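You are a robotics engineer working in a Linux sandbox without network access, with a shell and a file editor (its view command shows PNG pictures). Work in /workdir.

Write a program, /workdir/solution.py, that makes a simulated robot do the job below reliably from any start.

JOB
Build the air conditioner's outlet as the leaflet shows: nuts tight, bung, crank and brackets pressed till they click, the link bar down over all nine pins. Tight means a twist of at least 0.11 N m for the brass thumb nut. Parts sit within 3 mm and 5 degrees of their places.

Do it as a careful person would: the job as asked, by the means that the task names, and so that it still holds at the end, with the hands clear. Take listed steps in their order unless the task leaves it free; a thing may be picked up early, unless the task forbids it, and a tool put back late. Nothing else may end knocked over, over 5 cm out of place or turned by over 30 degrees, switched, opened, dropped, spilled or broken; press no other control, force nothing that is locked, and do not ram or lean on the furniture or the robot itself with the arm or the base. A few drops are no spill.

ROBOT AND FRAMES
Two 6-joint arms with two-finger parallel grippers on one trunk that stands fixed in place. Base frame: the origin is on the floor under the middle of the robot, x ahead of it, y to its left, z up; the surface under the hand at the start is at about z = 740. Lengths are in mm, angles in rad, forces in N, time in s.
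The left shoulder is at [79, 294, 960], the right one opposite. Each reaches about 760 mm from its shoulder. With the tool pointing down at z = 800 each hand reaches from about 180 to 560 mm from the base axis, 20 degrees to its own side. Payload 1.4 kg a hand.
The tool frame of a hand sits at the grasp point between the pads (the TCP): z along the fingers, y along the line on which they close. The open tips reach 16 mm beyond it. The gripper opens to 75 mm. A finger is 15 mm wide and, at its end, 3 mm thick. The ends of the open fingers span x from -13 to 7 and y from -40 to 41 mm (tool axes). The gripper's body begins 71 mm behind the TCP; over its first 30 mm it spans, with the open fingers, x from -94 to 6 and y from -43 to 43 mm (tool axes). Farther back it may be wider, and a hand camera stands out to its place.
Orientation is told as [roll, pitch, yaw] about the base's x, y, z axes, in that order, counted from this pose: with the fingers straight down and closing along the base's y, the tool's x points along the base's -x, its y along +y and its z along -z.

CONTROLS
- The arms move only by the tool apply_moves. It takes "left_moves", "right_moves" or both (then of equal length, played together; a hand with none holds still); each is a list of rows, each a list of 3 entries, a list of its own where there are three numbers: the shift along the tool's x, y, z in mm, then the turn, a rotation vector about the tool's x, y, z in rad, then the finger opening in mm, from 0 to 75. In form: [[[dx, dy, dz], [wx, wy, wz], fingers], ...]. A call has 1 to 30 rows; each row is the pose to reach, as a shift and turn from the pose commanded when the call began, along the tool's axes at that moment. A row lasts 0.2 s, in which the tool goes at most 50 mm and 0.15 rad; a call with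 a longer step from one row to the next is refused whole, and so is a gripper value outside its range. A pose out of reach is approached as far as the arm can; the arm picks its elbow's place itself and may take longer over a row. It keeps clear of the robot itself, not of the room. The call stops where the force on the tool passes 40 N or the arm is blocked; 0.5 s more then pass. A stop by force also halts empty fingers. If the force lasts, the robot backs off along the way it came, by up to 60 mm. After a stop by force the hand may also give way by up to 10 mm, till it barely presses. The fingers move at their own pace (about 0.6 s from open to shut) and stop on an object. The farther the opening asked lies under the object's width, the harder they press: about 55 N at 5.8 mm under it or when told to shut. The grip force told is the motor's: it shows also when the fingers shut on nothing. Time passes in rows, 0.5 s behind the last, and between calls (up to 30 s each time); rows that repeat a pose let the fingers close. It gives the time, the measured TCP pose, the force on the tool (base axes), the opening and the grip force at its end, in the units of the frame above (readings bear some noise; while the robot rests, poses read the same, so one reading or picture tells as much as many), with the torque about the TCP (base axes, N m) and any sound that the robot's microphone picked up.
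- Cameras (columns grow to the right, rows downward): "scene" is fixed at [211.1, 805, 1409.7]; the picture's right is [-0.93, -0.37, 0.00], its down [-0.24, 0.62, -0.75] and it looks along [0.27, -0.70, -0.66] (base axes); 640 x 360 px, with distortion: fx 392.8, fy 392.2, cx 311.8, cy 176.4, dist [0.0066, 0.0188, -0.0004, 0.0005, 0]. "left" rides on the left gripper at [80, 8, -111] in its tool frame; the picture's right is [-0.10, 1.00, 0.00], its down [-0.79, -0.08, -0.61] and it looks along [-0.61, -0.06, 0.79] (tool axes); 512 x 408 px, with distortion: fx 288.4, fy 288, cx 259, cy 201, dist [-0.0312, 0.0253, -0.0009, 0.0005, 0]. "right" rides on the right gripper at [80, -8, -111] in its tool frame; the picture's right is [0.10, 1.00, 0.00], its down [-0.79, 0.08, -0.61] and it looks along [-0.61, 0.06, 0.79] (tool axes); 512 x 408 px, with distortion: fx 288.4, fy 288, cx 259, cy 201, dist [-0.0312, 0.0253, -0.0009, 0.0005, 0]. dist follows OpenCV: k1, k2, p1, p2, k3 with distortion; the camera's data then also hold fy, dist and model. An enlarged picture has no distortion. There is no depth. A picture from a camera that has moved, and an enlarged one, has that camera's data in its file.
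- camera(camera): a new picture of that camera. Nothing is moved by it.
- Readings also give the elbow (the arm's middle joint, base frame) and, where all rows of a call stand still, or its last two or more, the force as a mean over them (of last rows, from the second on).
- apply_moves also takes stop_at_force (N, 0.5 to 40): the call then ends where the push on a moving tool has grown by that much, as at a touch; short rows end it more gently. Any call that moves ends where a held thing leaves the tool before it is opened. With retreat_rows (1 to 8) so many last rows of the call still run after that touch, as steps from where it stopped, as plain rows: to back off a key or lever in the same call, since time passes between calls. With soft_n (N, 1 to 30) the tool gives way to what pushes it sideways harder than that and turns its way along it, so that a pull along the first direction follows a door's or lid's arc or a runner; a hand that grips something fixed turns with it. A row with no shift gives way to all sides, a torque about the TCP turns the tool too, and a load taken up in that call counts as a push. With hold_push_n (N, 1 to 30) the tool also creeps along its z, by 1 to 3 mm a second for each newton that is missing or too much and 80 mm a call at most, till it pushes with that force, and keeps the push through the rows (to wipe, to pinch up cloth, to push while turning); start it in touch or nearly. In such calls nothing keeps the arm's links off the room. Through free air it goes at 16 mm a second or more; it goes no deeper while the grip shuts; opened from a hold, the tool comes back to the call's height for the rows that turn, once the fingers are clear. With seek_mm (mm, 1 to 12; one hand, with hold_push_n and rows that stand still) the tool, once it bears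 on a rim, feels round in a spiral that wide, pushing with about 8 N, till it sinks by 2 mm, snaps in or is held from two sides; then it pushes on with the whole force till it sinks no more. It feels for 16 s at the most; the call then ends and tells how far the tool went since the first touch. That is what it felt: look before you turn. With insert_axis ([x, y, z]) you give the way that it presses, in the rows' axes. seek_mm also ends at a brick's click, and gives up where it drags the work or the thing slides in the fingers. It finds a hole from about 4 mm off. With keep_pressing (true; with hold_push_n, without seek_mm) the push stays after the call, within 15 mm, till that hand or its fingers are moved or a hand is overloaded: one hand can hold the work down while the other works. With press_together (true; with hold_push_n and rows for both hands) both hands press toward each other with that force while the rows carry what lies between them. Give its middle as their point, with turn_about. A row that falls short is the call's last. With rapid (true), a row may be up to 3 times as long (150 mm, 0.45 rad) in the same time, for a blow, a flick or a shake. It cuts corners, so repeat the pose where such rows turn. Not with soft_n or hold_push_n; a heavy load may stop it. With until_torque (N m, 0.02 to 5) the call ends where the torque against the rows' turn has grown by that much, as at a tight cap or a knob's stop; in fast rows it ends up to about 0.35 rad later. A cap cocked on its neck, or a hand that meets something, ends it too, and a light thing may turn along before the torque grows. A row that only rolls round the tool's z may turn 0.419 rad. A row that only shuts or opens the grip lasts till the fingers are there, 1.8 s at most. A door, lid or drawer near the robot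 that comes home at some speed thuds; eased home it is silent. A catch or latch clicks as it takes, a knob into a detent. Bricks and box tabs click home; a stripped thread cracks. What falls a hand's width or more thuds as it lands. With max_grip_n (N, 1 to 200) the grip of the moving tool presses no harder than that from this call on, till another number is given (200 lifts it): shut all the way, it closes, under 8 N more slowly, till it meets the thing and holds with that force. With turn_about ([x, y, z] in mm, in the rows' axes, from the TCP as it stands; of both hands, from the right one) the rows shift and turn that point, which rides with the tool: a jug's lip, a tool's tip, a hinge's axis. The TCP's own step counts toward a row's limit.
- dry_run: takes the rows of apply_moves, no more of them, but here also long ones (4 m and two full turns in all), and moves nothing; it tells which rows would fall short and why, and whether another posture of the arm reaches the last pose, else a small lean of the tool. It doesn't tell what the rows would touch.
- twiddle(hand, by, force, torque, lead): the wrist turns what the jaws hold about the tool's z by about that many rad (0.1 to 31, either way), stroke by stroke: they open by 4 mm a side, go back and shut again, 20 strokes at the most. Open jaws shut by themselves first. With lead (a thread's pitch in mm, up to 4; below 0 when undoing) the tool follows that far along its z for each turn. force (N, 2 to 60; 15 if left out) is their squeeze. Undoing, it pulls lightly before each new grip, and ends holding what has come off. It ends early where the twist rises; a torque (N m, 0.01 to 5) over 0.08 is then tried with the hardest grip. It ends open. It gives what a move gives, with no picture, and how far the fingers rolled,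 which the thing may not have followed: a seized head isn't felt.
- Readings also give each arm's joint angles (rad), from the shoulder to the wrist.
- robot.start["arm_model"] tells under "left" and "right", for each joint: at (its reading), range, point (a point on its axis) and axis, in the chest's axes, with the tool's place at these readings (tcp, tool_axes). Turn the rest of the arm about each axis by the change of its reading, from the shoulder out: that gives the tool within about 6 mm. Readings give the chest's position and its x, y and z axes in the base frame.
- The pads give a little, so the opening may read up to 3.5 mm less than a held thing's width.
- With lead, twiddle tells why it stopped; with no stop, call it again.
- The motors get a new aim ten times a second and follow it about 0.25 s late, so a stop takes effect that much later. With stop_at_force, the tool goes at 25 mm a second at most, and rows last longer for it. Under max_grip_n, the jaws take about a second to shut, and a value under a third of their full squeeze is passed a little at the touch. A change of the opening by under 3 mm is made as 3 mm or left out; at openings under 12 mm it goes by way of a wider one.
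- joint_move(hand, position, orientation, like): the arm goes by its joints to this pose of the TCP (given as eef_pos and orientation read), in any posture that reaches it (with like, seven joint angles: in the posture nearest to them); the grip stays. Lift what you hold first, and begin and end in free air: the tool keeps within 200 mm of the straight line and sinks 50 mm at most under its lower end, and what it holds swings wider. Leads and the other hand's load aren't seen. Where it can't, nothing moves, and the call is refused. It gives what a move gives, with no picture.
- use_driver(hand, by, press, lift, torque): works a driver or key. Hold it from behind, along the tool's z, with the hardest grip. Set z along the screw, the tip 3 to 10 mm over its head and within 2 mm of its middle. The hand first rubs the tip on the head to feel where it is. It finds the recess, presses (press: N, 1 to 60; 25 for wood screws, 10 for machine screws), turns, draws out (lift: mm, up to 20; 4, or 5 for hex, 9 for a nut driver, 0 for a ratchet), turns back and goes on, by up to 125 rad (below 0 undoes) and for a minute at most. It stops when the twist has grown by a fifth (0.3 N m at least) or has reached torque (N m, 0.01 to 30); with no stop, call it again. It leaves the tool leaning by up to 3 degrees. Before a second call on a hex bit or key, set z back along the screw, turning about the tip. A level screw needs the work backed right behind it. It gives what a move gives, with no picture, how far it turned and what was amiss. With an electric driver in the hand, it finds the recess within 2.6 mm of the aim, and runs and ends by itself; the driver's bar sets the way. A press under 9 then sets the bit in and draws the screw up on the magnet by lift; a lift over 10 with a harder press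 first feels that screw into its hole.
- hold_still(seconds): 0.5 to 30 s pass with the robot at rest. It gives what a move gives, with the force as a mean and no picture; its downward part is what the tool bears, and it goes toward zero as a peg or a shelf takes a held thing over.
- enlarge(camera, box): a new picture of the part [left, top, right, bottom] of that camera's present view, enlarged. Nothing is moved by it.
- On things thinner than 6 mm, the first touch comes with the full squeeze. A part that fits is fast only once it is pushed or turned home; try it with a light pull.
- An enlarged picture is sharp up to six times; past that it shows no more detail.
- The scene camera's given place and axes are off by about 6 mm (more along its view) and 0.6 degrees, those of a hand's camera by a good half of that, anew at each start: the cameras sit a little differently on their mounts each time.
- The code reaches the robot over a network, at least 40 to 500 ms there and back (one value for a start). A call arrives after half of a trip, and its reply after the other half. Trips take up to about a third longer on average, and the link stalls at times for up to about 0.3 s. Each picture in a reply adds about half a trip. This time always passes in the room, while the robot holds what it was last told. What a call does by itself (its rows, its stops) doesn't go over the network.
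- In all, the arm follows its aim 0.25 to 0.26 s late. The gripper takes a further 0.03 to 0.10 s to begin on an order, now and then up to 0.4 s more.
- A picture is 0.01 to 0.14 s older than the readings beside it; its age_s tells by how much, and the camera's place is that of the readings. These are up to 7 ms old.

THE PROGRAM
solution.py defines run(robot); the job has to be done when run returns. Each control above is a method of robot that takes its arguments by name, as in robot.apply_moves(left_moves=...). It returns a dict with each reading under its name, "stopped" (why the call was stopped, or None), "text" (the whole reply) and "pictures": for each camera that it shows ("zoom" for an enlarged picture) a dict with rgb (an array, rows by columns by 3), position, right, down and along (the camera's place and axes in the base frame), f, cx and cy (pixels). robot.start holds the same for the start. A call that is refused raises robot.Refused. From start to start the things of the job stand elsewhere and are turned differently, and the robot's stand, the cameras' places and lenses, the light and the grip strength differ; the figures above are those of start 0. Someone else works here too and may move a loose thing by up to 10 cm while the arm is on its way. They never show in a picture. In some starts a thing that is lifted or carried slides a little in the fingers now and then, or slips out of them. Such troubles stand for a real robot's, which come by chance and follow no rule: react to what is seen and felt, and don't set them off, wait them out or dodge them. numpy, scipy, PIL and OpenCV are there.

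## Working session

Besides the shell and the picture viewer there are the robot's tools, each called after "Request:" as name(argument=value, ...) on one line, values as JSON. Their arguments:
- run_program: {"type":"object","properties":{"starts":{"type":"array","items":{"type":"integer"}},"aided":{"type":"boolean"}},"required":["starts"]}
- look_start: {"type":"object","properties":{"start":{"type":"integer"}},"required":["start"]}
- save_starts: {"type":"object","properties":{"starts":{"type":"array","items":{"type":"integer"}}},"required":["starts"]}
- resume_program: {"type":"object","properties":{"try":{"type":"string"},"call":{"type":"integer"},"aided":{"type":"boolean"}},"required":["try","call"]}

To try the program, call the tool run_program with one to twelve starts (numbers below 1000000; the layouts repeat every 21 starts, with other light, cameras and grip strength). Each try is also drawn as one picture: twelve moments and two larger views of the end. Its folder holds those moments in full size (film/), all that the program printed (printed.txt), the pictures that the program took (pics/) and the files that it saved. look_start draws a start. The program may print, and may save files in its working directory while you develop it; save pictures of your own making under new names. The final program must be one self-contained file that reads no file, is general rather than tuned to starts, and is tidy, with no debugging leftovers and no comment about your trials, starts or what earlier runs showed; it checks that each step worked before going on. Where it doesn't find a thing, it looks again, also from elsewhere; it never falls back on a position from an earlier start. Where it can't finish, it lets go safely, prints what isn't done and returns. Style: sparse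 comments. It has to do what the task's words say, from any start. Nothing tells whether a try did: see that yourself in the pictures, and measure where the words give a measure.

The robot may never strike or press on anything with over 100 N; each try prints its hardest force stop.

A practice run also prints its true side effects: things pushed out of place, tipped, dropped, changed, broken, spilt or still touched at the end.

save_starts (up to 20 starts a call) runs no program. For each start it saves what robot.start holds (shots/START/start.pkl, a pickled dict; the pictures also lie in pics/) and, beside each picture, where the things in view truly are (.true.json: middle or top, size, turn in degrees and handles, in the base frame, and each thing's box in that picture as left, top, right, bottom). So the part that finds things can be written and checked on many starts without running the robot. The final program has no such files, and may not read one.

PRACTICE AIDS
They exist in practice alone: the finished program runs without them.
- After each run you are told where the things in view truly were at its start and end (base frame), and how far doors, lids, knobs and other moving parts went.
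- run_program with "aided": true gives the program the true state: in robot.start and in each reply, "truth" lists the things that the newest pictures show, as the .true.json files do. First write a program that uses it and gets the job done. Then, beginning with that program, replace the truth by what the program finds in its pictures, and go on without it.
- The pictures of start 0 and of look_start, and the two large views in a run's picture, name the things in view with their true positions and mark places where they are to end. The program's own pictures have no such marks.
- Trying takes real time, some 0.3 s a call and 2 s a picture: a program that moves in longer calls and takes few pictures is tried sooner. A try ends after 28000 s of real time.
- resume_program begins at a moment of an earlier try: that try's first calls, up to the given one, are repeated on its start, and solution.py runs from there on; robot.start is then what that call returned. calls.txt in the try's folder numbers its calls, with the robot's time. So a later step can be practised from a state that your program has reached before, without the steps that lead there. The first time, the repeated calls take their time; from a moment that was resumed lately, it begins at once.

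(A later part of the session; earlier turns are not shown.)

```bash
cd /workdir; cat src/plan.py | head -c 29000
```

```text
# ---------------------------------------------------------------- room for the gripper

def skin(rings, step):
    """Points on the sides of a solid."""
    pts = []
    for a, b in zip(rings, rings[1:]):
        for t in np.linspace(0, 1, int(np.linalg.norm(b - a, axis=1).max() / step) + 2):
            ring = a + (b - a) * t
            for p, q in zip(ring, np.roll(ring, -1, 0)):
                pts += list(np.linspace(p, q, int(np.linalg.norm(q - p) / step) + 1, endpoint=False))
    return np.array(pts)


def gripper_cloud():
    """Points on the shut gripper, the side that each opens to, and the grade of berth that it needs."""
    groups = [(skin(s, (4, 7, 12)[i % 3]), 1 - 2 * (i // 3), i % 3) for i, s in enumerate(finger_solids(0))]
    bulk = [block(-96, 8, -46, 46, -92, -52), block(-96, 8, -1, 1, -53, -52), block(-75, -13, -30, 30, -195, -92),
            [level(oblong(62, 86, -22, 22), -103), level(oblong(66, 98, -22, 22), -122), level(oblong(40, 80, -22, 22), -150)],
            block(0, 60, -8, 8, -128, -116)]
    groups += [(skin(s, 15), 0, 2) for s in bulk]
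    return (np.vstack([g[0] for g in groups]).astype(np.float32),
            *(np.concatenate([np.full(len(g[0]), g[k]) for g in groups]) for k in (1, 2)))


CLOUD, CLOUD_SIDE, CLOUD_GRADE = gripper_cloud()
BERTHS = ((1, 0.8), (3, 2.5), (6, 7), (14, 22), (26, 28))


class Relief:
    """The height of what stands at each place, grown by each berth (sideways, upwards)."""

    def __init__(self, things, low=(-100, -760), high=(1020, 820), floor=TABLE, extra=None):
        self.low = vec(*low)
        self.height = np.full(tuple(np.subtract(high, low)), floor, np.float32)
        for shape, T, grow in things:
            for rings, (normals, offsets) in zip(shape.solids, shape.hulls):
                normals = normals @ T[:3, :3].T
                self.add(apply(T, np.vstack(rings)), normals, offsets + normals @ T[:3, 3], grow)
            if shape.well is not None:
                cv2.fillConvexPoly(self.height, np.int32((apply(T, shape.well)[:, :2] - self.low)[:, ::-1] * 16), TABLE + 4, shift=4)
        if extra is not None:
            self.height = np.maximum(self.height, extra(self))
        grown, maps, last = self.height, [], 0
        for aside, above in BERTHS:
            grown, last = cv2.dilate(grown, disc(aside - last)), aside
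            maps.append(grown + above)
        self.maps = np.array(maps)

    def add(self, corners, normals, offsets, grow):
        at = np.clip(np.floor(corners[:, :2].min(0) - self.low - grow - 1), 0, None).astype(int)
        to = np.clip(np.ceil(corners[:, :2].max(0) - self.low + grow + 2), 0, None).astype(int)
        part = self.height[at[0]:to[0], at[1]:to[1]]
        if part.size:
            mask = np.zeros(part.shape, np.uint8)
            cv2.fillConvexPoly(mask, cv2.convexHull(np.int32((corners[:, :2] - self.low - at)[:, ::-1] * 16)), 1, shift=4)
            top, roofs = np.full(part.shape, -1e4, np.float32), normals[:, 2] > 0.3
            planes = (offsets[roofs] - (np.argwhere(mask) + self.low + at) @ normals[roofs, :2].T) / normals[roofs, 2]
            top[mask > 0] = planes.min(1, initial=corners[:, 2].max())
            np.maximum(part, cv2.dilate(top, disc(grow)), part)

    def cells(self, pts):
        i = np.clip((pts[..., :2] - (self.low - 0.5).astype(np.float32)).astype(np.int32), 0, np.array(self.height.shape) - 1)
        return i[..., 0], i[..., 1]

    def over(self, pts, grade):
        """How far the lowest of the points lies over its berth."""
        return (pts[..., 2] - self.maps[(grade,) + self.cells(pts)]).min(-1)

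    def room(self, Ts, openings, more=0, least=0):
        """The same for the gripper at each of the tool poses."""
        out = np.zeros(len(Ts))
        grade = np.clip(CLOUD_GRADE + more, least, len(BERTHS) - 1)
        for i in range(0, len(Ts), 500):
            T = Ts[i:i + 500].astype(np.float32)
            half = (np.broadcast_to(openings, len(Ts))[i:i + 500, None, None] * CLOUD_SIDE[:, None] / 2).astype(np.float32)
            out[i:i + 500] = self.over(CLOUD @ T[:, :3, :3].transpose(0, 2, 1) + T[:, None, :3, 3] + half * T[:, None, :3, 1], grade)
        return out


# ---------------------------------------------------------------- grips

ALL_ROUND = range(0, 180, 15)
STANDING, LYING = np.eye(4), rot_y(math.pi / 2)
NUT_GRIP, NUT_OPENING = 9.8, 29.0
PADS = (((0, 0, 8.5), 0.0), ((1, 0, 12.5), 0.3), ((3, 0, 14), 0.8))
# Where a part can be held: the point between the pads, about how wide it is there,
# the headings of the closing line in the given axes, and a cost.
HOLDS = {
    BUNG: [((0, 0, 13.5), 17, STANDING, [90], 0), ((0, 0, 15), 17, STANDING, [90], 0.3)],
    NUT: [((0, 0, NUT_GRIP), 19.8, STANDING, [90], 0)],
    MOTOR: [((0, 0, z), 28.2, STANDING, range(60, 121, 10), c) for z, c in ((11, 0), (15.5, 0.6))] +
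           [((0, 0, 27.5), 5, STANDING, ALL_ROUND, 2)],
    CRANK: [((0, 0, z), 13, STANDING, (0, 30, 60, 84, 96, 120, 150), 0) for z in (13, 17, 21, 29)] + [((0, 0, 17.5), 35, LYING, [0], 2)] +
           [((x, 7.55, 32), 28.1, STANDING, [90], 1.2 + abs(x) / 3) for x in (-1, 0, 1)],
    BRACKET: [((x, 0, z), 30, STANDING, [90], abs(x) / 5) for x in (-2, 0, 2) for z in (19, 28)] +
             [((0, y, z), 11.8, STANDING, [0], c) for y, z, c in ((0, 18, 0), (10, 28, 0.5), (-10, 28, 0.5))] +
             [((x, y * s, z), w, LYING, [90 + a * s for a in angles], 2) for x in (-1.5, 1.5) for s in (1, -1)
              for y, z, w, angles in ((0, 22.6, 38.5, (30, 40)), (2.6, 18.2, 41.5, (53, 63)), (7, 17.5, 35, (90,)))],
    VANE: [((0, y, z), 2.5, STANDING, [0], abs(y) / 30) for y, z in ((2, 46), (-3, 42), (-8, 40), (-13, 38), (-18, 35), (11, 42), (15, 36))] +
          [((0, 17, z), 4.4, STANDING, ALL_ROUND, 7) for z in (60, 62.3)] +
          [((0, -1.7, z), 46.2, STANDING, [90], 1.5) for z in (25, 35)] + [((0, 0, 4.5), 7.8, STANDING, range(0, 180, 30), 3)] +
          [((x * s, -1.7, 23), 46.2, STANDING, [90 + 5 * s], 2 + x / 2) for s in (1, -1) for x in (-1.5, -0.5, 0.5, 1.5, 2.5)],
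    BAR: [((x, 0, z), w, STANDING, [a], c + abs(x) / 45) for x in (-111.5, -31.5, 48.5)
          for z, w, a, c in ((6, 13.9, 90, 0), (9, 23.4, 0, 0.6), (10, 23.4, 0, 1))],
    LOUVRE: [((x, 0, 1), 42, STANDING, [90], abs(x) / 40) for x in range(-100, 101, 5)],
    BASE: [((x, RAIL_Y, 11), 22, STANDING, [90], abs(x) / 100) for x in range(-165, 100, 40)] +
          [((x, 61.8, 15), 3.2, STANDING, [90], 0.5 + abs(x) / 100) for x in range(-165, 100, 40)] +
          [((x, y, 11), 18, STANDING, [0], 2.5) for x, y in SOCKETS]}
SPARES = (14.0, 9.0, 6.0, 4.5)
# How far over its seat a part may be when the fingers open.
LEFT_AT = {BUNG: -1.5, MOTOR: 1.5, NUT: 5.0, CRANK: -1.0, VANE: 1.0, BAR: 1.0, BRACKET: -1.5, LOUVRE: 1.0}


class Grips:
    """Every way to hold a kind of part, as tool poses in the part's axes."""

    def __init__(self, kind):
        self.kind, self._clear = kind, {}
        rows = []
        for centre, nominal, axes, headings, cost in HOLDS[kind]:
            pts = kind.shape.points[np.linalg.norm(kind.shape.points - centre, axis=1) < 130]
            for yaw in [a - 90 + flip for a in headings for flip in (0, 180)[:2 if kind.turn == 360 else 1]]:
                for pitch in sorted({*range(-180, 180, 10), -135, -45, 45, 55, 65, 135}) if kind in SMALL else range(-50, 51, 5):
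                    for pad, extra in PADS:
                        G = pose(centre) @ axes @ aimed((0, 0, 0), yaw, pitch) @ pose(-vec(*pad))
                        local = apply(inv(G), pts)
                        near = local[np.abs(local[:, 1]) < nominal / 2 + 25]
                        low, high = self.shut(near)
                        if abs(high - low - nominal) < 1.2:
                            extra += 1.5 * any(abs(np.ptp(self.shut(near - 2 * way)) - nominal) > 1.2 for way in (UP, -G[2, :3]))
                            G = G @ shift(y=(low + high) / 2)
                            span = 2 * np.abs(local[:, 1] - (low + high) / 2).max()
                            rows.append((G, high - low, span, apply(G, pad), cost + extra))
        self.G, self.width, self.span, self.centre, self.cost = map(np.array, zip(*rows))

    @staticmethod
    def rim(pts):
        """How far the points lie within the fingers' outline, as seen along the closing line."""
        x, _, z = pts.T
        return np.minimum(np.minimum(16 - z, 7 - x), (x - np.interp(z, (-54, -33, -11.4, 16), (-96, -49, -26, -5.5))) * 0.8)

    @staticmethod
    def shut(pts):
        """Where the two pads meet these points, if they do so well inside their rims and nothing else is met."""
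        (_, y, z), rim = pts.T, Grips.rim(pts)
        pad = (rim > 1.2) & (z > -11)
        if not pad.any():
            return 0, 0
        low, high = y[pad].min(), y[pad].max()
        out = np.maximum(low - y, y - high)
        met = (rim > -0.6) & (z > -95) & (out > np.interp(z, (-50, -49, -33, -11.4), (-99, 3, 2, 0.5)))
        return (0, 0) if met.any() else (low, high)

    def clear(self, T):
        """For each grip, the width that the fingers must open past to come down over the part at T; inf if none will do."""
        key = tuple(np.round(T[2, :3], 2))
        if key not in self._clear:
            R = pose(R=T[:3, :3])
            Ts, clear = R @ self.G, np.full(len(self.G), np.inf)
            own = Relief([(self.kind.shape, R, 0)], (-240, -240), (240, 240), -1000)
            for widths in (self.width, self.span):
                k = np.flatnonzero((Ts[:, 2, 2] < -0.3) & (np.abs(Ts[:, 2, 1]) < 0.45) & (clear == np.inf) & (widths < 62))
                k = k[own.room(Ts[k], widths[k] + SPARES[2]) > 0]
                clear[k] = widths[k]
            self._clear[key] = clear
        return self._clear[key]


def fingertip_poses():
    """Tool poses that bring the lowest point of the fingertips to the origin, and the opening in each."""
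    rows = []
    for yaw, pitch, (roll, opening), side in itertools.product(range(-180, 180, 15), (-30, -15, 0, 15, 30, 40, 48, 55),
                                                               ((3, 0), (25, 0), (40, 0), (52, 0), (58, 30), (65, 30)), (1, -1)):
        R = aimed((0, 0, 0), yaw, pitch, roll * side)
        tips = apply(R, (CLOUD + np.outer(CLOUD_SIDE, (0, opening / 2, 0)))[CLOUD[:, 2] > 10])
        rows += [(pose(-tips[tips[:, 2].argmin()]) @ R, opening)] * (tilt(R) < 70 * DEG)
    return map(np.array, zip(*rows))


def upright(kind, T):
    """A round part's pose, spun so that its x leans up as far as it can."""
    return T @ rot_z(math.atan2(T[2, 1], T[2, 0])) if kind.turn == 0 and abs(T[2, 2]) < 0.95 else T


def likenesses(kind):
    return [rot_z(a * DEG) for a in range(0, 360, kind.turn or 15)]


Site = collections.namedtuple('Site', 'T anchor entry cost')
Leg = collections.namedtuple('Leg', 'hand G width centre site onto cost first_clear last_clear index')


class Planner:
    """Finds grips, places to change the grip at, and ways through the air."""

    def __init__(self, scene):
        self.scene, self.belief, self.grips, self.shunned = scene, scene.belief, functools.lru_cache(Grips), []
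        feet = Shape([rod(64, 800, 1400, root(hand)[:2]) for hand in SIDE], step=500)
        self.body = Relief([(BEAM, np.eye(4), 0), (feet, np.eye(4), 0)], high=(200, 820), floor=0)

    def relief(self, but=None):
        things = [(BEAM, np.eye(4), 0)]
        for t in sorted(self.scene.standing(but), key=lambda t: t.kind not in BOARDS):
            known = t.seat is not None or t in self.belief.things
            things.append((t.kind.shape, t.T, 8 if t.kind is LEAFLET else 0 if known else 4))
        return Relief(things, extra=self.strange)

    def spread(self, relief, grid):
        """A map on the scene's coarse grid, brought to the relief's."""
        M = np.array([[CELL, 0, GRID_Y[0] - relief.low[1]], [0, CELL, GRID_X[0] - relief.low[0]]])
        return cv2.warpAffine(grid.astype(np.uint8), M, relief.height.shape[::-1]) > 0

    def strange(self, relief):
        """Things that are no part of the job are given a hand's width."""
        return TABLE + np.float32(45) * self.spread(relief, self.scene.strange)

    def postures(self, hand, Ts):
        x = self.belief.x[self.belief.part(hand)]
        return joints(hand, inv(about(root(hand), x[Belief.ROOT])) @ Ts) - x[:6]

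    def reach(self, hand, Ts, rise=45):
        return np.minimum(slack(self.postures(hand, Ts)), slack(self.postures(hand, raised(Ts, rise))))

    def allowed(self, hand, Ts, openings):
        """Whether the robot, which goes by its own readings, takes these poses to be clear of its body."""
        ok = Ts[:, 0, 3] > 340
        k = np.flatnonzero(~ok)
        if len(k):
            read = np.array([forward(hand, q) for q in self.postures(hand, Ts[k])])
            ok[k] = self.body.room(read, np.broadcast_to(openings, len(Ts))[k], least=2) > 0
        return ok

    def price(self, relief, hand, Ts, widths, clears, weight=1.0):
        """What it costs to hold something with each of these tool poses; inf where it can't be done."""
        ease = self.reach(hand, Ts)
        cost = weight * (np.arccos(np.clip(-Ts[:, 2, 2], -1, 1)) / 0.75) ** 2 + np.interp(ease, (0.045, 0.1, 0.17), (2.3, 0.6, 0))
        cost[ease < 0.045] = np.inf
        for openings, more, fine in ((clears + SPARES[3], 0, np.inf), (widths, 0, np.inf), (clears + SPARES[2], 0, 1.0),
                                     (clears + SPARES[0], 0, 0.5), (clears + SPARES[1], 1, 0.7)):
            k = np.flatnonzero(cost < np.inf)
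            cost[k[relief.room(Ts[k], openings[k], more) < 0]] += fine
        k = np.flatnonzero(cost < np.inf)
        cost[k[~self.allowed(hand, Ts[k], clears[k] + SPARES[0])]] = np.inf
        return cost

    def prices(self, relief, kind, T, only=None, weight=1.0):
        """For each hand and grip, the price with the part at T and which likeness of it has that."""
        grips, like = self.grips(kind), np.array(likenesses(kind))
        cost = np.full((len(SIDE), len(grips.G), len(like)), np.inf)
        clears = np.array([grips.clear(T @ S) for S in like]).T
        for h, hand in enumerate(SIDE):
            g, s = np.nonzero((clears < np.inf) & (True if only is None else only[h][:, None]))
            if len(g) and shoulder_distance(hand, T[:3, 3]) < 800:
                cost[h, g, s] = self.price(relief, hand, T @ like[s] @ grips.G[g], grips.width[g], clears[g, s], weight)
        return cost.min(2), cost.argmin(2)

    def possible(self, arm, T, give):
        """Whether the tool can go there with what it holds, or stops short by no more than give."""
        return self.reach(arm.hand, T[None], 20)[0] > 0.005 and self.relief().room(T[None], arm.grip_width)[0] > -give

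    def opening(self, thing, T, clear):
        """How wide the fingers may open around the part with the tool at T."""
        relief = self.relief(thing)
        return min(clear + next((s for s in SPARES if relief.room(T[None], clear + s)[0] > 0), SPARES[-1]), 75)

    def way(self, arm, goal, opening):
        """Postures that lead up, across and down to the goal."""
        relief, hand, widest = self.relief(), arm.hand, max(opening, arm.width)

        def room(Ts):
            over = relief.room(Ts, widest, 4)
            if arm.held:
                load = apply(arm.held.T, arm.held.kind.shape.points[::5])
                over = np.minimum(over, relief.over(load @ Ts[:, :3, :3].transpose(0, 2, 1) + Ts[:, None, :3, 3], 4))
            return over

        def within(q):
            return np.clip(q, Q_LOW + 0.035, Q_HIGH - 0.035)

        ends = np.array([arm.pose(), goal])
        if gap(*ends)[0] > 45:
            # A long way leads over anything that may stand there unseen.
            relief.maps[4] = np.maximum(relief.maps[4], TABLE + 80)
        up, down = ([within(joints(hand, arm.aim(raised(T, rise)))) for rise in np.linspace(0, need, math.ceil(need / 25) + 1)]
                    for T, need in zip(ends, np.clip(-room(ends), 0, 150)))
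        best = None
        for back, out in ((0, 0), (0.1, 0), (0, 0.25), (0.2, 0), (0.1, 0.45), (0.35, 0), (0.3, 0.45), (0.5, 0)):
            across = within(np.linspace(up[-1], down[-1], 24) - vec(0, back, out, -out / 2, 0, 0))
            read = np.array([forward(hand, q) for q in across])
            true = read @ np.array([self.belief.error(hand, q) for q in across])
            worst = min(room(true).min() + 8, self.body.room(read, widest, least=2).min())
            if slack(across).min() > -0.01 and (best is None or worst > best[0]):
                best = worst, list(across[[0, -1]]) * bool(back + out)
                if worst > 0:
                    break
        return up[1:] + (best[1] if best else []) + down[::-1]

    def vantages(self, hand, p, wide):
        """Tool poses from which the camera has a free view of p, each from another side, the best first."""
        relief, eye = self.relief(), self.belief.mount(hand)[:3, 3]
        rows = [(aimed(p, yaw, pitch) @ pose(-vec(*spot)), cost + abs(pitch - 15) / 40)
                for spot, cost in (((15, 0, 70), 1.5 * wide), ((20, 0, 130), 0.7), ((60, 0, 200), 1.8 - wide))
                for yaw in range(-180, 180, 20) for pitch in range(-20, 61, 10)]
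        Ts, cost = map(np.array, zip(*rows))
        q = self.postures(hand, Ts)
        cost += 0.25 * np.abs(q[:, 5]) + 8 * np.maximum(0.2 - slack(q), 0)
        ok = slack(q) > 0.08
        ok[ok] = relief.room(Ts[ok], 75, 3) > 0
        ok[ok] = self.allowed(hand, Ts[ok], 85)
        rays = Ts[:, :3, :3] @ eye + Ts[:, :3, 3] - p
        cost += 2 * (relief.over(p + rays[:, None] * np.linspace(0.2, 1, 25)[:, None], 3) < -22)
        chosen = []
        for i in np.flatnonzero(ok)[np.argsort(cost[ok])]:
            chosen += [i] * all(unit(rays[i]) @ unit(rays[j]) < 0.92 for j in chosen)
        return list(Ts[chosen[:4]])

    def pull(self, thing, moves):
        """The hand, the opening, a pose in which a fingertip bears on the thing, and the first of the moves that it can make."""
        relief, own = self.relief(thing), Relief([(thing.kind.shape, thing.T, 0)], floor=0)
        pts, (turns, openings) = apply(thing.T, thing.kind.shape.points), fingertip_poses()
        middle, steps = vec(*pts.mean(0)[:2], pts[:, 2].max()), np.arange(-8, 9) * 2.5
        spots = np.array([shift(x, y) for x in steps for y in steps])
        options = []
        for hand in SIDE:
            near = middle + 8 * unit((root(hand) - middle) * (1, 1, 0))
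            cost = self.price(relief, hand, pose(near) @ turns, openings, openings - SPARES[3])
            for k in [k for k in np.argsort(cost)[:40] if cost[k] < np.inf]:
                Ts, widths = pose(middle) @ spots @ turns[k], np.full(len(spots), openings[k])
                touch = np.float32(-own.room(Ts, widths) - BERTHS[0][1]).reshape(len(steps), -1)
                sink = np.minimum(touch - cv2.erode(touch, np.ones((3, 3))), 20).ravel()
                Ts[:, 2, 3] += touch.ravel()
                good = (sink < 2.5) & (touch.ravel() > -5)
                Ts, widths = Ts[good], widths[good]
                total = self.price(relief, hand, Ts, widths, widths - SPARES[3], 0.5)
                total += np.linalg.norm(spots[good, :2, 3], axis=1) / 5 + sink[good] / 3
                options += [(total[i], hand, Ts[i], openings[k]) for i in np.argsort(total)[:3] if total[i] < np.inf]
        for move in moves[:12]:
            for _, hand, T, opening in sorted(options, key=lambda o: o[0]):
                Ts = np.array([pose(move * share) @ T for share in (0, 0.25, 0.5, 0.75, 1)])
                if self.reach(hand, Ts).min() > 0.03 and relief.room(Ts, opening).min() > 1.5:
                    return hand, opening, T, move

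    def grippable(self, thing, T):
        return self.prices(self.relief(thing), thing.kind, upright(thing.kind, T))[0].min() < np.inf

    def shifts(self, thing):
        """Moves over free ground that start a part on its way to where it is easier to grip, the best first."""
        relief, kind, options = self.relief(thing), thing.kind, []
        pts = apply(thing.T, kind.shape.points[::3])
        pts = pts[pts[:, 2] > pts[:, 2].min() + 3.5]
        steps = level(np.vstack([circle(far, 12) for far in (25, 50, 80)]), 0)
        ways, seen = [[]], set()
        for _ in range(3):
            ways, starts = [], ways * (not options)
            for way, step in [(way, step) for way in starts for step in steps]:
                move = sum(way, step)
                p, cell = thing.middle() + move, tuple(np.round(move / 30))
                swept = np.vstack([pts + move - step * share for share in (0, 0.2, 0.4, 0.6)])
                if way and cell in seen or relief.over(swept, 0) <= 0 or self.scene.inside(p) < 35:
                    continue
                seen.add(cell)
                ways.append(way + [step])
                cost = self.prices(relief, kind, pose(move) @ upright(kind, thing.T))[0]
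                far = shoulder_distance(nearest_hand(p), p)
                if cost.min() < np.inf or 580 < far < shoulder_distance(nearest_hand(p), p - move) - 15:
                    ease = np.log1p(np.isfinite(cost).sum()) - min(cost.min(), 20)
                    options.append((np.linalg.norm(move) / 60 + far / 150 - ease, ways[-1][0]))
        return [move for _, move in sorted(options, key=lambda o: o[0])]

    @contextlib.contextmanager
    def drawn_in(self, far):
        """The scene as it would be with the base that much nearer, and the rack pushed along by it."""
        scene = self.scene
        with self.belief.trial():
            scene.base.T = shift(-far) @ scene.base.T
            for rack in scene.all(RACK):
                push = max(RACK.high[1] + BASE.high[1] - abs(apply(inv(scene.base.T), rack.middle())[1]), 0)
                for thing in [rack] + scene.loose(BAR) + scene.loose(LOUVRE):
                    thing.T = shift(-push * (far > 0)) @ thing.T
            yield

    def shortfall(self, thing, goal, margin=0, dearest=np.inf):
        """By how much the base lies too far away for the part to be put in its place."""
        for far in range(0, 150, 6):
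            with self.drawn_in(far - margin):
                if thing.kind not in SMALL and self.grippable(thing, thing.T):
                    leg = self.leg(thing, goal)
                    served = leg and leg.cost < dearest
                else:
                    served = self.grippable(thing, raised(self.world(goal), LEFT_AT[thing.kind]))
            if served:
                return far
        return 0

    def late_shortfall(self, spare):
        """The same for the long parts, which ask most of the arms' reach; up to spare mm are given for an easier grip."""
        scene, things, far = self.scene, self.scene.things, [0]
        for i, task in enumerate(TASKS):
            if task.kind not in SMALL:
                fitted = [Thing(t.kind, seat=t.seat) for t in TASKS[:i]]
                scene.things = [t for t in things if all(t.kind is not f.kind for f in fitted)] + fitted
                for thing in scene.loose(task.kind):
                    goal = Site(task.seat, scene.base, task.entry, 0)
                    far += [self.shortfall(thing, goal, 6), spare and min(self.shortfall(thing, goal, 6, 8), spare)]
        scene.things = things
        return max(far)

    def haul(self, far):
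        """The hand and the grip with which the base is best slid that much nearer."""
        base, grips = self.scene.base, self.grips(BASE)
        cost = grips.cost
        for share in (0, 1):
            with self.drawn_in(share * far):
                cost = cost + self.prices(self.relief(base), BASE, base.T)[0]
        h, g = np.unravel_index(cost.argmin(), cost.shape)
        return (list(SIDE)[h], grips.G[g], grips.width[g]) if cost[h, g] < np.inf else None

    def stroke(self, nut, centre):
        """The hand, pitch, pad point and the two yaws of the longest clockwise stroke about centre."""
        relief, yaws, best = self.relief(nut), np.arange(-360, 360, 5), (0, None)
        for hand in [h for h in SIDE if shoulder_distance(h, centre) < 760]:
            for pitch in range(0, 51, 5):
                for pad, extra in PADS:
                    Ts = np.array([aimed(centre, yaw, pitch) @ pose(-vec(*pad)) for yaw in yaws[:72]])
                    ok = self.reach(hand, Ts, 25) > 0.07
                    ok[ok] = relief.room(Ts[ok], NUT_OPENING) > 0
                    edges = np.flatnonzero(np.diff(np.concatenate([[0], ok, ok, [0]]))).reshape(-1, 2)
                    for first, end in edges:
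                        worth = min(yaws[end - 1] - yaws[first], 180) - 1.5 * pitch - 30 * extra + 200
                        if worth > best[0] and end - first > 5:
                            middle, half = (yaws[end - 1] + yaws[first]) / 2, min(yaws[end - 1] - yaws[first], 180) / 2
                            best = worth, (hand, pitch, vec(*pad), middle + half, middle - half)
        return best[1]

    def clearings(self, relief, radius):
        """Flat, free spots before each arm and between them."""
        height = relief.height
        edge = cv2.dilate(height, disc(1)) > cv2.erode(height, disc(1)) + 0.3
        inland = cv2.erode(self.scene.table().astype(np.uint8), disc(36 / CELL)) > 0
        fit_for = self.spread(relief, self.scene.bare & inland) & (height == TABLE)
        for thing in self.scene.things:
            if thing.kind in BOARDS:
                fit_for |= np.abs(height - thing.T[2, 3] - BOARDS[thing.kind]) < 0.4
                for x, y, r, _ in HOLLOWS.get(thing.kind, ()):
                    i, j = relief.cells(apply(thing.T, (x, y, 0)))
                    edge[i - r:i + r, j - r:j + r] = True
        free = cv2.distanceTransform((fit_for & ~edge).astype(np.uint8), cv2.DIST_L2, 3)
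        away = cv2.distanceTransform((height < TABLE + 24).astype(np.uint8), cv2.DIST_L2, 3)
        cells = np.argwhere((free > radius)[::4, ::4]) * 4
        worth = np.minimum(free, radius + 15)[tuple(cells.T)] + 0.5 * np.minimum(away, 110)[tuple(cells.T)]
        spots = []
        for wish in [(x, y * s) for x, y in ((330, 300), (450, 300), (330, 70), (450, 70)) for s in (1, -1)] * bool(len(cells)):
            i, j = cells[(worth - 0.4 * np.linalg.norm(cells + relief.low - wish, axis=1)).argmax()]
            spot = vec(*(relief.low + (i, j)), height[i, j])
            spots += [spot] * all(np.linalg.norm(spot - s) > 40 for s in spots)
        return spots

    def sites(self, relief, kind, T, spare_seats):
        """Where a part that lies at T could be set down to be taken anew."""
        sites = []
        yaws = [rot_z(a * DEG) for a in range(0, 360, 30)]
        if kind is VANE:
            holes = [(b, shift(x, y, 5)) for b in self.scene.all(VANE_BLOCK) for x, y in VANE_NESTS]
            for anchor, at in holes + [(self.scene.base, seat) for seat in spare_seats]:
                sites += [Site(at @ yaw, anchor, 10, 0.5) for yaw in yaws]
        if kind is BAR and tilt(T) < 5 * DEG and T[2, 3] < TABLE + 25:
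            sites.append(Site(T @ rot_z(math.pi), None, 0, 1.0))
        if kind is BRACKET:
            sites += [Site(shift(115, y, 4.7) @ rot_z(math.pi / 2), b, 10.3, 0.3) for b in self.scene.all(PARTS_BLOCK) for y in (-25, 25)]
        rests = kind.rests[:{CRANK: 3, BRACKET: 2, MOTOR: 1, BUNG: 2, NUT: 2, VANE: 3}.get(kind, 0)]
        if not kind.turn:
            # A round part that is let go a little aslant rights itself.
            rests = rests + [kind.set_down(rot_y(10 * DEG))]
        level = pose(R=upright(kind, T)[:3, :3])
        if kind in SMALL and level[2, 2] < 0.7 and all(np.linalg.norm(level[2, :3] - r[2, :3]) > 0.15 for r in rests):
            rests = rests + [kind.set_down(level)]
        for spot in self.clearings(relief, 0.6 * kind.radius + 4) if rests else ():
            for rest in rests:
                stands = rest[2, 2] > 0.99
                fee = ({VANE: 9, BRACKET: 2} if stands else {BUNG: 3, NUT: 3, VANE: 3}).get(kind, 0.5)
                sites += [Site(pose(spot) @ yaw @ rest, None, 0, fee)
                          for yaw in yaws[:(kind.turn // 30 or 1) if stands else None]]
        pts = kind.shape.points[::3]
        return [s for s in sites for p in [apply(self.world(s), pts)]
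                if relief.over(p[p[:, 2] > p[:, 2].min() + s.entry + 3.5], 1) > 0]

    def home(self, thing):
        """The site at which the part lies now."""
        board = next((t for t, inside in self.scene.beneath(thing.middle()) if inside > 0), None)
        if board is None or board.kind is RACK:
            return Site(thing.T, None, 0, 0)
        depth = TABLE + BOARDS[board.kind] - apply(thing.T, thing.kind.shape.corners)[:, 2].min()
        return Site(inv(board.T) @ thing.T, board, depth * (depth > 5 and thing.T[2, 2] > 0.98), 0)

    def refuges(self, arm, leg, home, spare_seats):
        ""
```

```bash
cd /workdir; tail -c +28950 src/plan.py
```

```text
uges(self, arm, leg, home, spare_seats):
        """Legs to where the held part can be left the way up that it was; the best hole first, if that is better than any flat place."""
        thing, relief, was = arm.held, self.relief(), self.world(home)
        kind, options = thing.kind, []
        home = home._replace(cost=9 * (kind is VANE and not home.entry and was[2, 2] > 0.9) - 0.5)
        for site in [home] + self.sites(relief, kind, was, spare_seats):
            T = self.world(site)
            ontos = np.array([S for S in likenesses(kind) if (T @ S)[2, :3] @ was[2, :3] > 0.95])
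            if len(ontos):
                widths = np.full(len(ontos), leg.width)
                cost = self.price(relief, arm.hand, T @ ontos @ inv(thing.T), widths, widths - leg.width + leg.first_clear)
                cost += site.cost + shoulder_distance(nearest_hand(T[:3, 3]), T[:3, 3]) / 100
                options.append(leg._replace(site=site, onto=ontos[cost.argmin()], cost=min(cost.min(), 50 + site.cost), last_clear=leg.first_clear))
        options = sorted((o for o in options if o.cost < 40 or o.site is home), key=lambda o: o.cost)
        return options[:1] + [o for o in options[1:] if not o.site.entry][:1]

    @staticmethod
    def world(site):
        return site.T if site.anchor is None else site.anchor.T @ site.T

    def shun(self, leg):
        """A grip that has failed, and those much like it, cost more from now on."""
        self.shunned.append(leg.index)

    def dislike(self, hand, Gs):
        return sum(0.8 * (np.abs(Gs - G)[:, :3, :3].max((1, 2)) < 0.1) for h, G in self.shunned if h == hand) + np.zeros(len(Gs))

    def pinches(self, thing, relief):
        """Tool poses, as low as there is room, at which the fingers would shut on the part; with width and cost."""
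        pts, rows = apply(thing.T, thing.kind.shape.points), []
        own = Relief([(thing.kind.shape, thing.T, 0)], floor=0)
        for yaw, pitch, roll, ahead in itertools.product(range(-180, 180, 10), (-30, -15, 0, 15, 30, 45, 55), (0, -15, 15),
                                                         (-16, -8, 0, 8, 16)):
            T = lowest = aimed(thing.middle() + apply(rot_z(yaw * DEG), (ahead, 0, -3)), yaw, pitch, roll) @ shift(z=-11)
            width = min(np.ptp(pts @ T[:3, 1]), 60)
            for _ in range(3):
                T = raised(lowest, max(0.2 - relief.room(np.array([lowest] * 2), width + vec(0, SPARES[2])).min(), 0))
                local = apply(inv(T), pts)
                low, high = Grips.shut(local)
                lowest, T, width = *(A @ shift(y=(low + high) / 2) for A in (lowest, T)), high - low
            if 2 < width < 68 and own.room(T[None], width + SPARES[2])[0] > 0:
                near = local[Grips.rim(local) > 1.2]
                a, b = (near[np.abs(near[:, 1] - y) < 0.7][:, ::2] for y in (low, high))
                askew = np.linalg.norm(a[:, None] - b, axis=2).min() / width
                unsure = sum(abs(np.ptp(Grips.shut(local - 2 * way)) - width) > 1.2 for way in vec(T[2, :3], (1, 0, 0), (-1, 0, 0)))
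                rows += [(T, width, 12 * askew + 1.5 * unsure)] * bool(askew < 0.35)
        return rows

    def rough_leg(self, thing):
        """Where none of the usual grips serves: any pinch that will lift the part, and a clearing to leave it in."""
        kind, relief, options = thing.kind, self.relief(thing), []
        rows = self.pinches(thing, relief)
        lying = kind.set_down(pose(R=thing.T[:3, :3]))
        sites = np.array([pose(spot) @ rot_z(a * DEG) @ lying for spot in self.clearings(relief, kind.radius + 5) for a in range(0, 360, 30)])
        if not rows or not len(sites):
            return None
        Ts, widths, costs = map(np.array, zip(*rows))
        Gs, bare = inv(thing.T) @ Ts, Relief([], floor=0)
        for hand in SIDE:
            cost = costs + self.price(relief, hand, Ts, widths, widths) + 3 * self.dislike(hand, Gs)
            for i in [i for i in np.argsort(cost)[:5] if cost[i] < np.inf]:
                drop = max(1 - bare.room((lying @ Gs[i])[None], widths[i] + SPARES[0])[0], 0)
                there, width = raised(sites, drop), np.full(len(sites), widths[i])
                total = cost[i] + drop / 3 + self.price(relief, hand, there @ Gs[i], width, width)
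                total += np.abs([shoulder_distance(hand, T[:3, 3]) - 350 for T in there]) / 50
                options.append(Leg(hand, Gs[i], widths[i], apply(Gs[i], (0, 0, 11)), Site(there[total.argmin()], None, 0, 0),
                                   np.eye(4), total.min(), widths[i], widths[i], (hand, Gs[i])))
        return min((leg for leg in options if leg.cost < np.inf), key=lambda leg: leg.cost, default=None)

    def leg(self, thing, goal, spare_seats=(), detours=True, give=0.0):
        """The first pick and place of the cheapest way to bring the part to the goal.

        With give, the fingertips may come to rest on what lies around the part, that much short of their grip."""
        kind, relief = thing.kind, self.relief(thing)
        grips, like = self.grips(kind), likenesses(kind)
        now, end = upright(kind, thing.T), self.world(goal)
        relief.maps[0] -= give
        first, first_like = self.prices(relief, kind, now)
        relief.maps[0] += give
        last, last_like = self.prices(relief, kind, raised(end, LEFT_AT[kind]), weight=4.0 if kind in CLICKING else 2.0)
        last += 2 * grips.cost * (kind in CLICKING)
        carry = np.array([grips.cost + 2.5 + self.dislike(hand, grips.G) for hand in SIDE])
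        total, sites, there = [first + carry + last], [goal], [last_like]
        if total[0].min() > 9 and detours and first.min() < np.inf and last.min() < np.inf:
            between = self.sites(relief, kind, now, spare_seats)
            for only in (np.isfinite(first) | np.isfinite(last), None):
                if between and min(t.min() for t in total) > (9 if only is not None else 18):
                    cost, which = map(np.array, zip(*[self.prices(relief, kind, self.world(s), only) for s in between]))
                    fee = np.array([s.cost + sum(gap(self.world(s), T)[0] for T in (now, end)) / 700 for s in between])[:, None, None]
                    onward = (cost + carry + last).min((1, 2), keepdims=True) + fee
                    for _ in range(2 * (only is None)):
                        onward = np.minimum(onward, (cost + carry + (cost + onward).min(0)).min((1, 2), keepdims=True) + fee)
                    total, sites, there = total + list(first + carry + cost + onward), sites + between, there + list(which)
        s, h, g = np.unravel_index(np.argmin(total), np.shape(total))
        if total[s][h, g] == np.inf:
            return None
        S, onto = inv(thing.T) @ now @ like[first_like[h, g]], like[there[s][h, g]]
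        return Leg(list(SIDE)[h], S @ grips.G[g], grips.width[g], apply(S, grips.centre[g]), sites[s], onto @ inv(S),
                   total[s][h, g], grips.clear(thing.T @ S)[g], grips.clear(self.world(sites[s]) @ onto)[g], (list(SIDE)[h], grips.G[g]))
```

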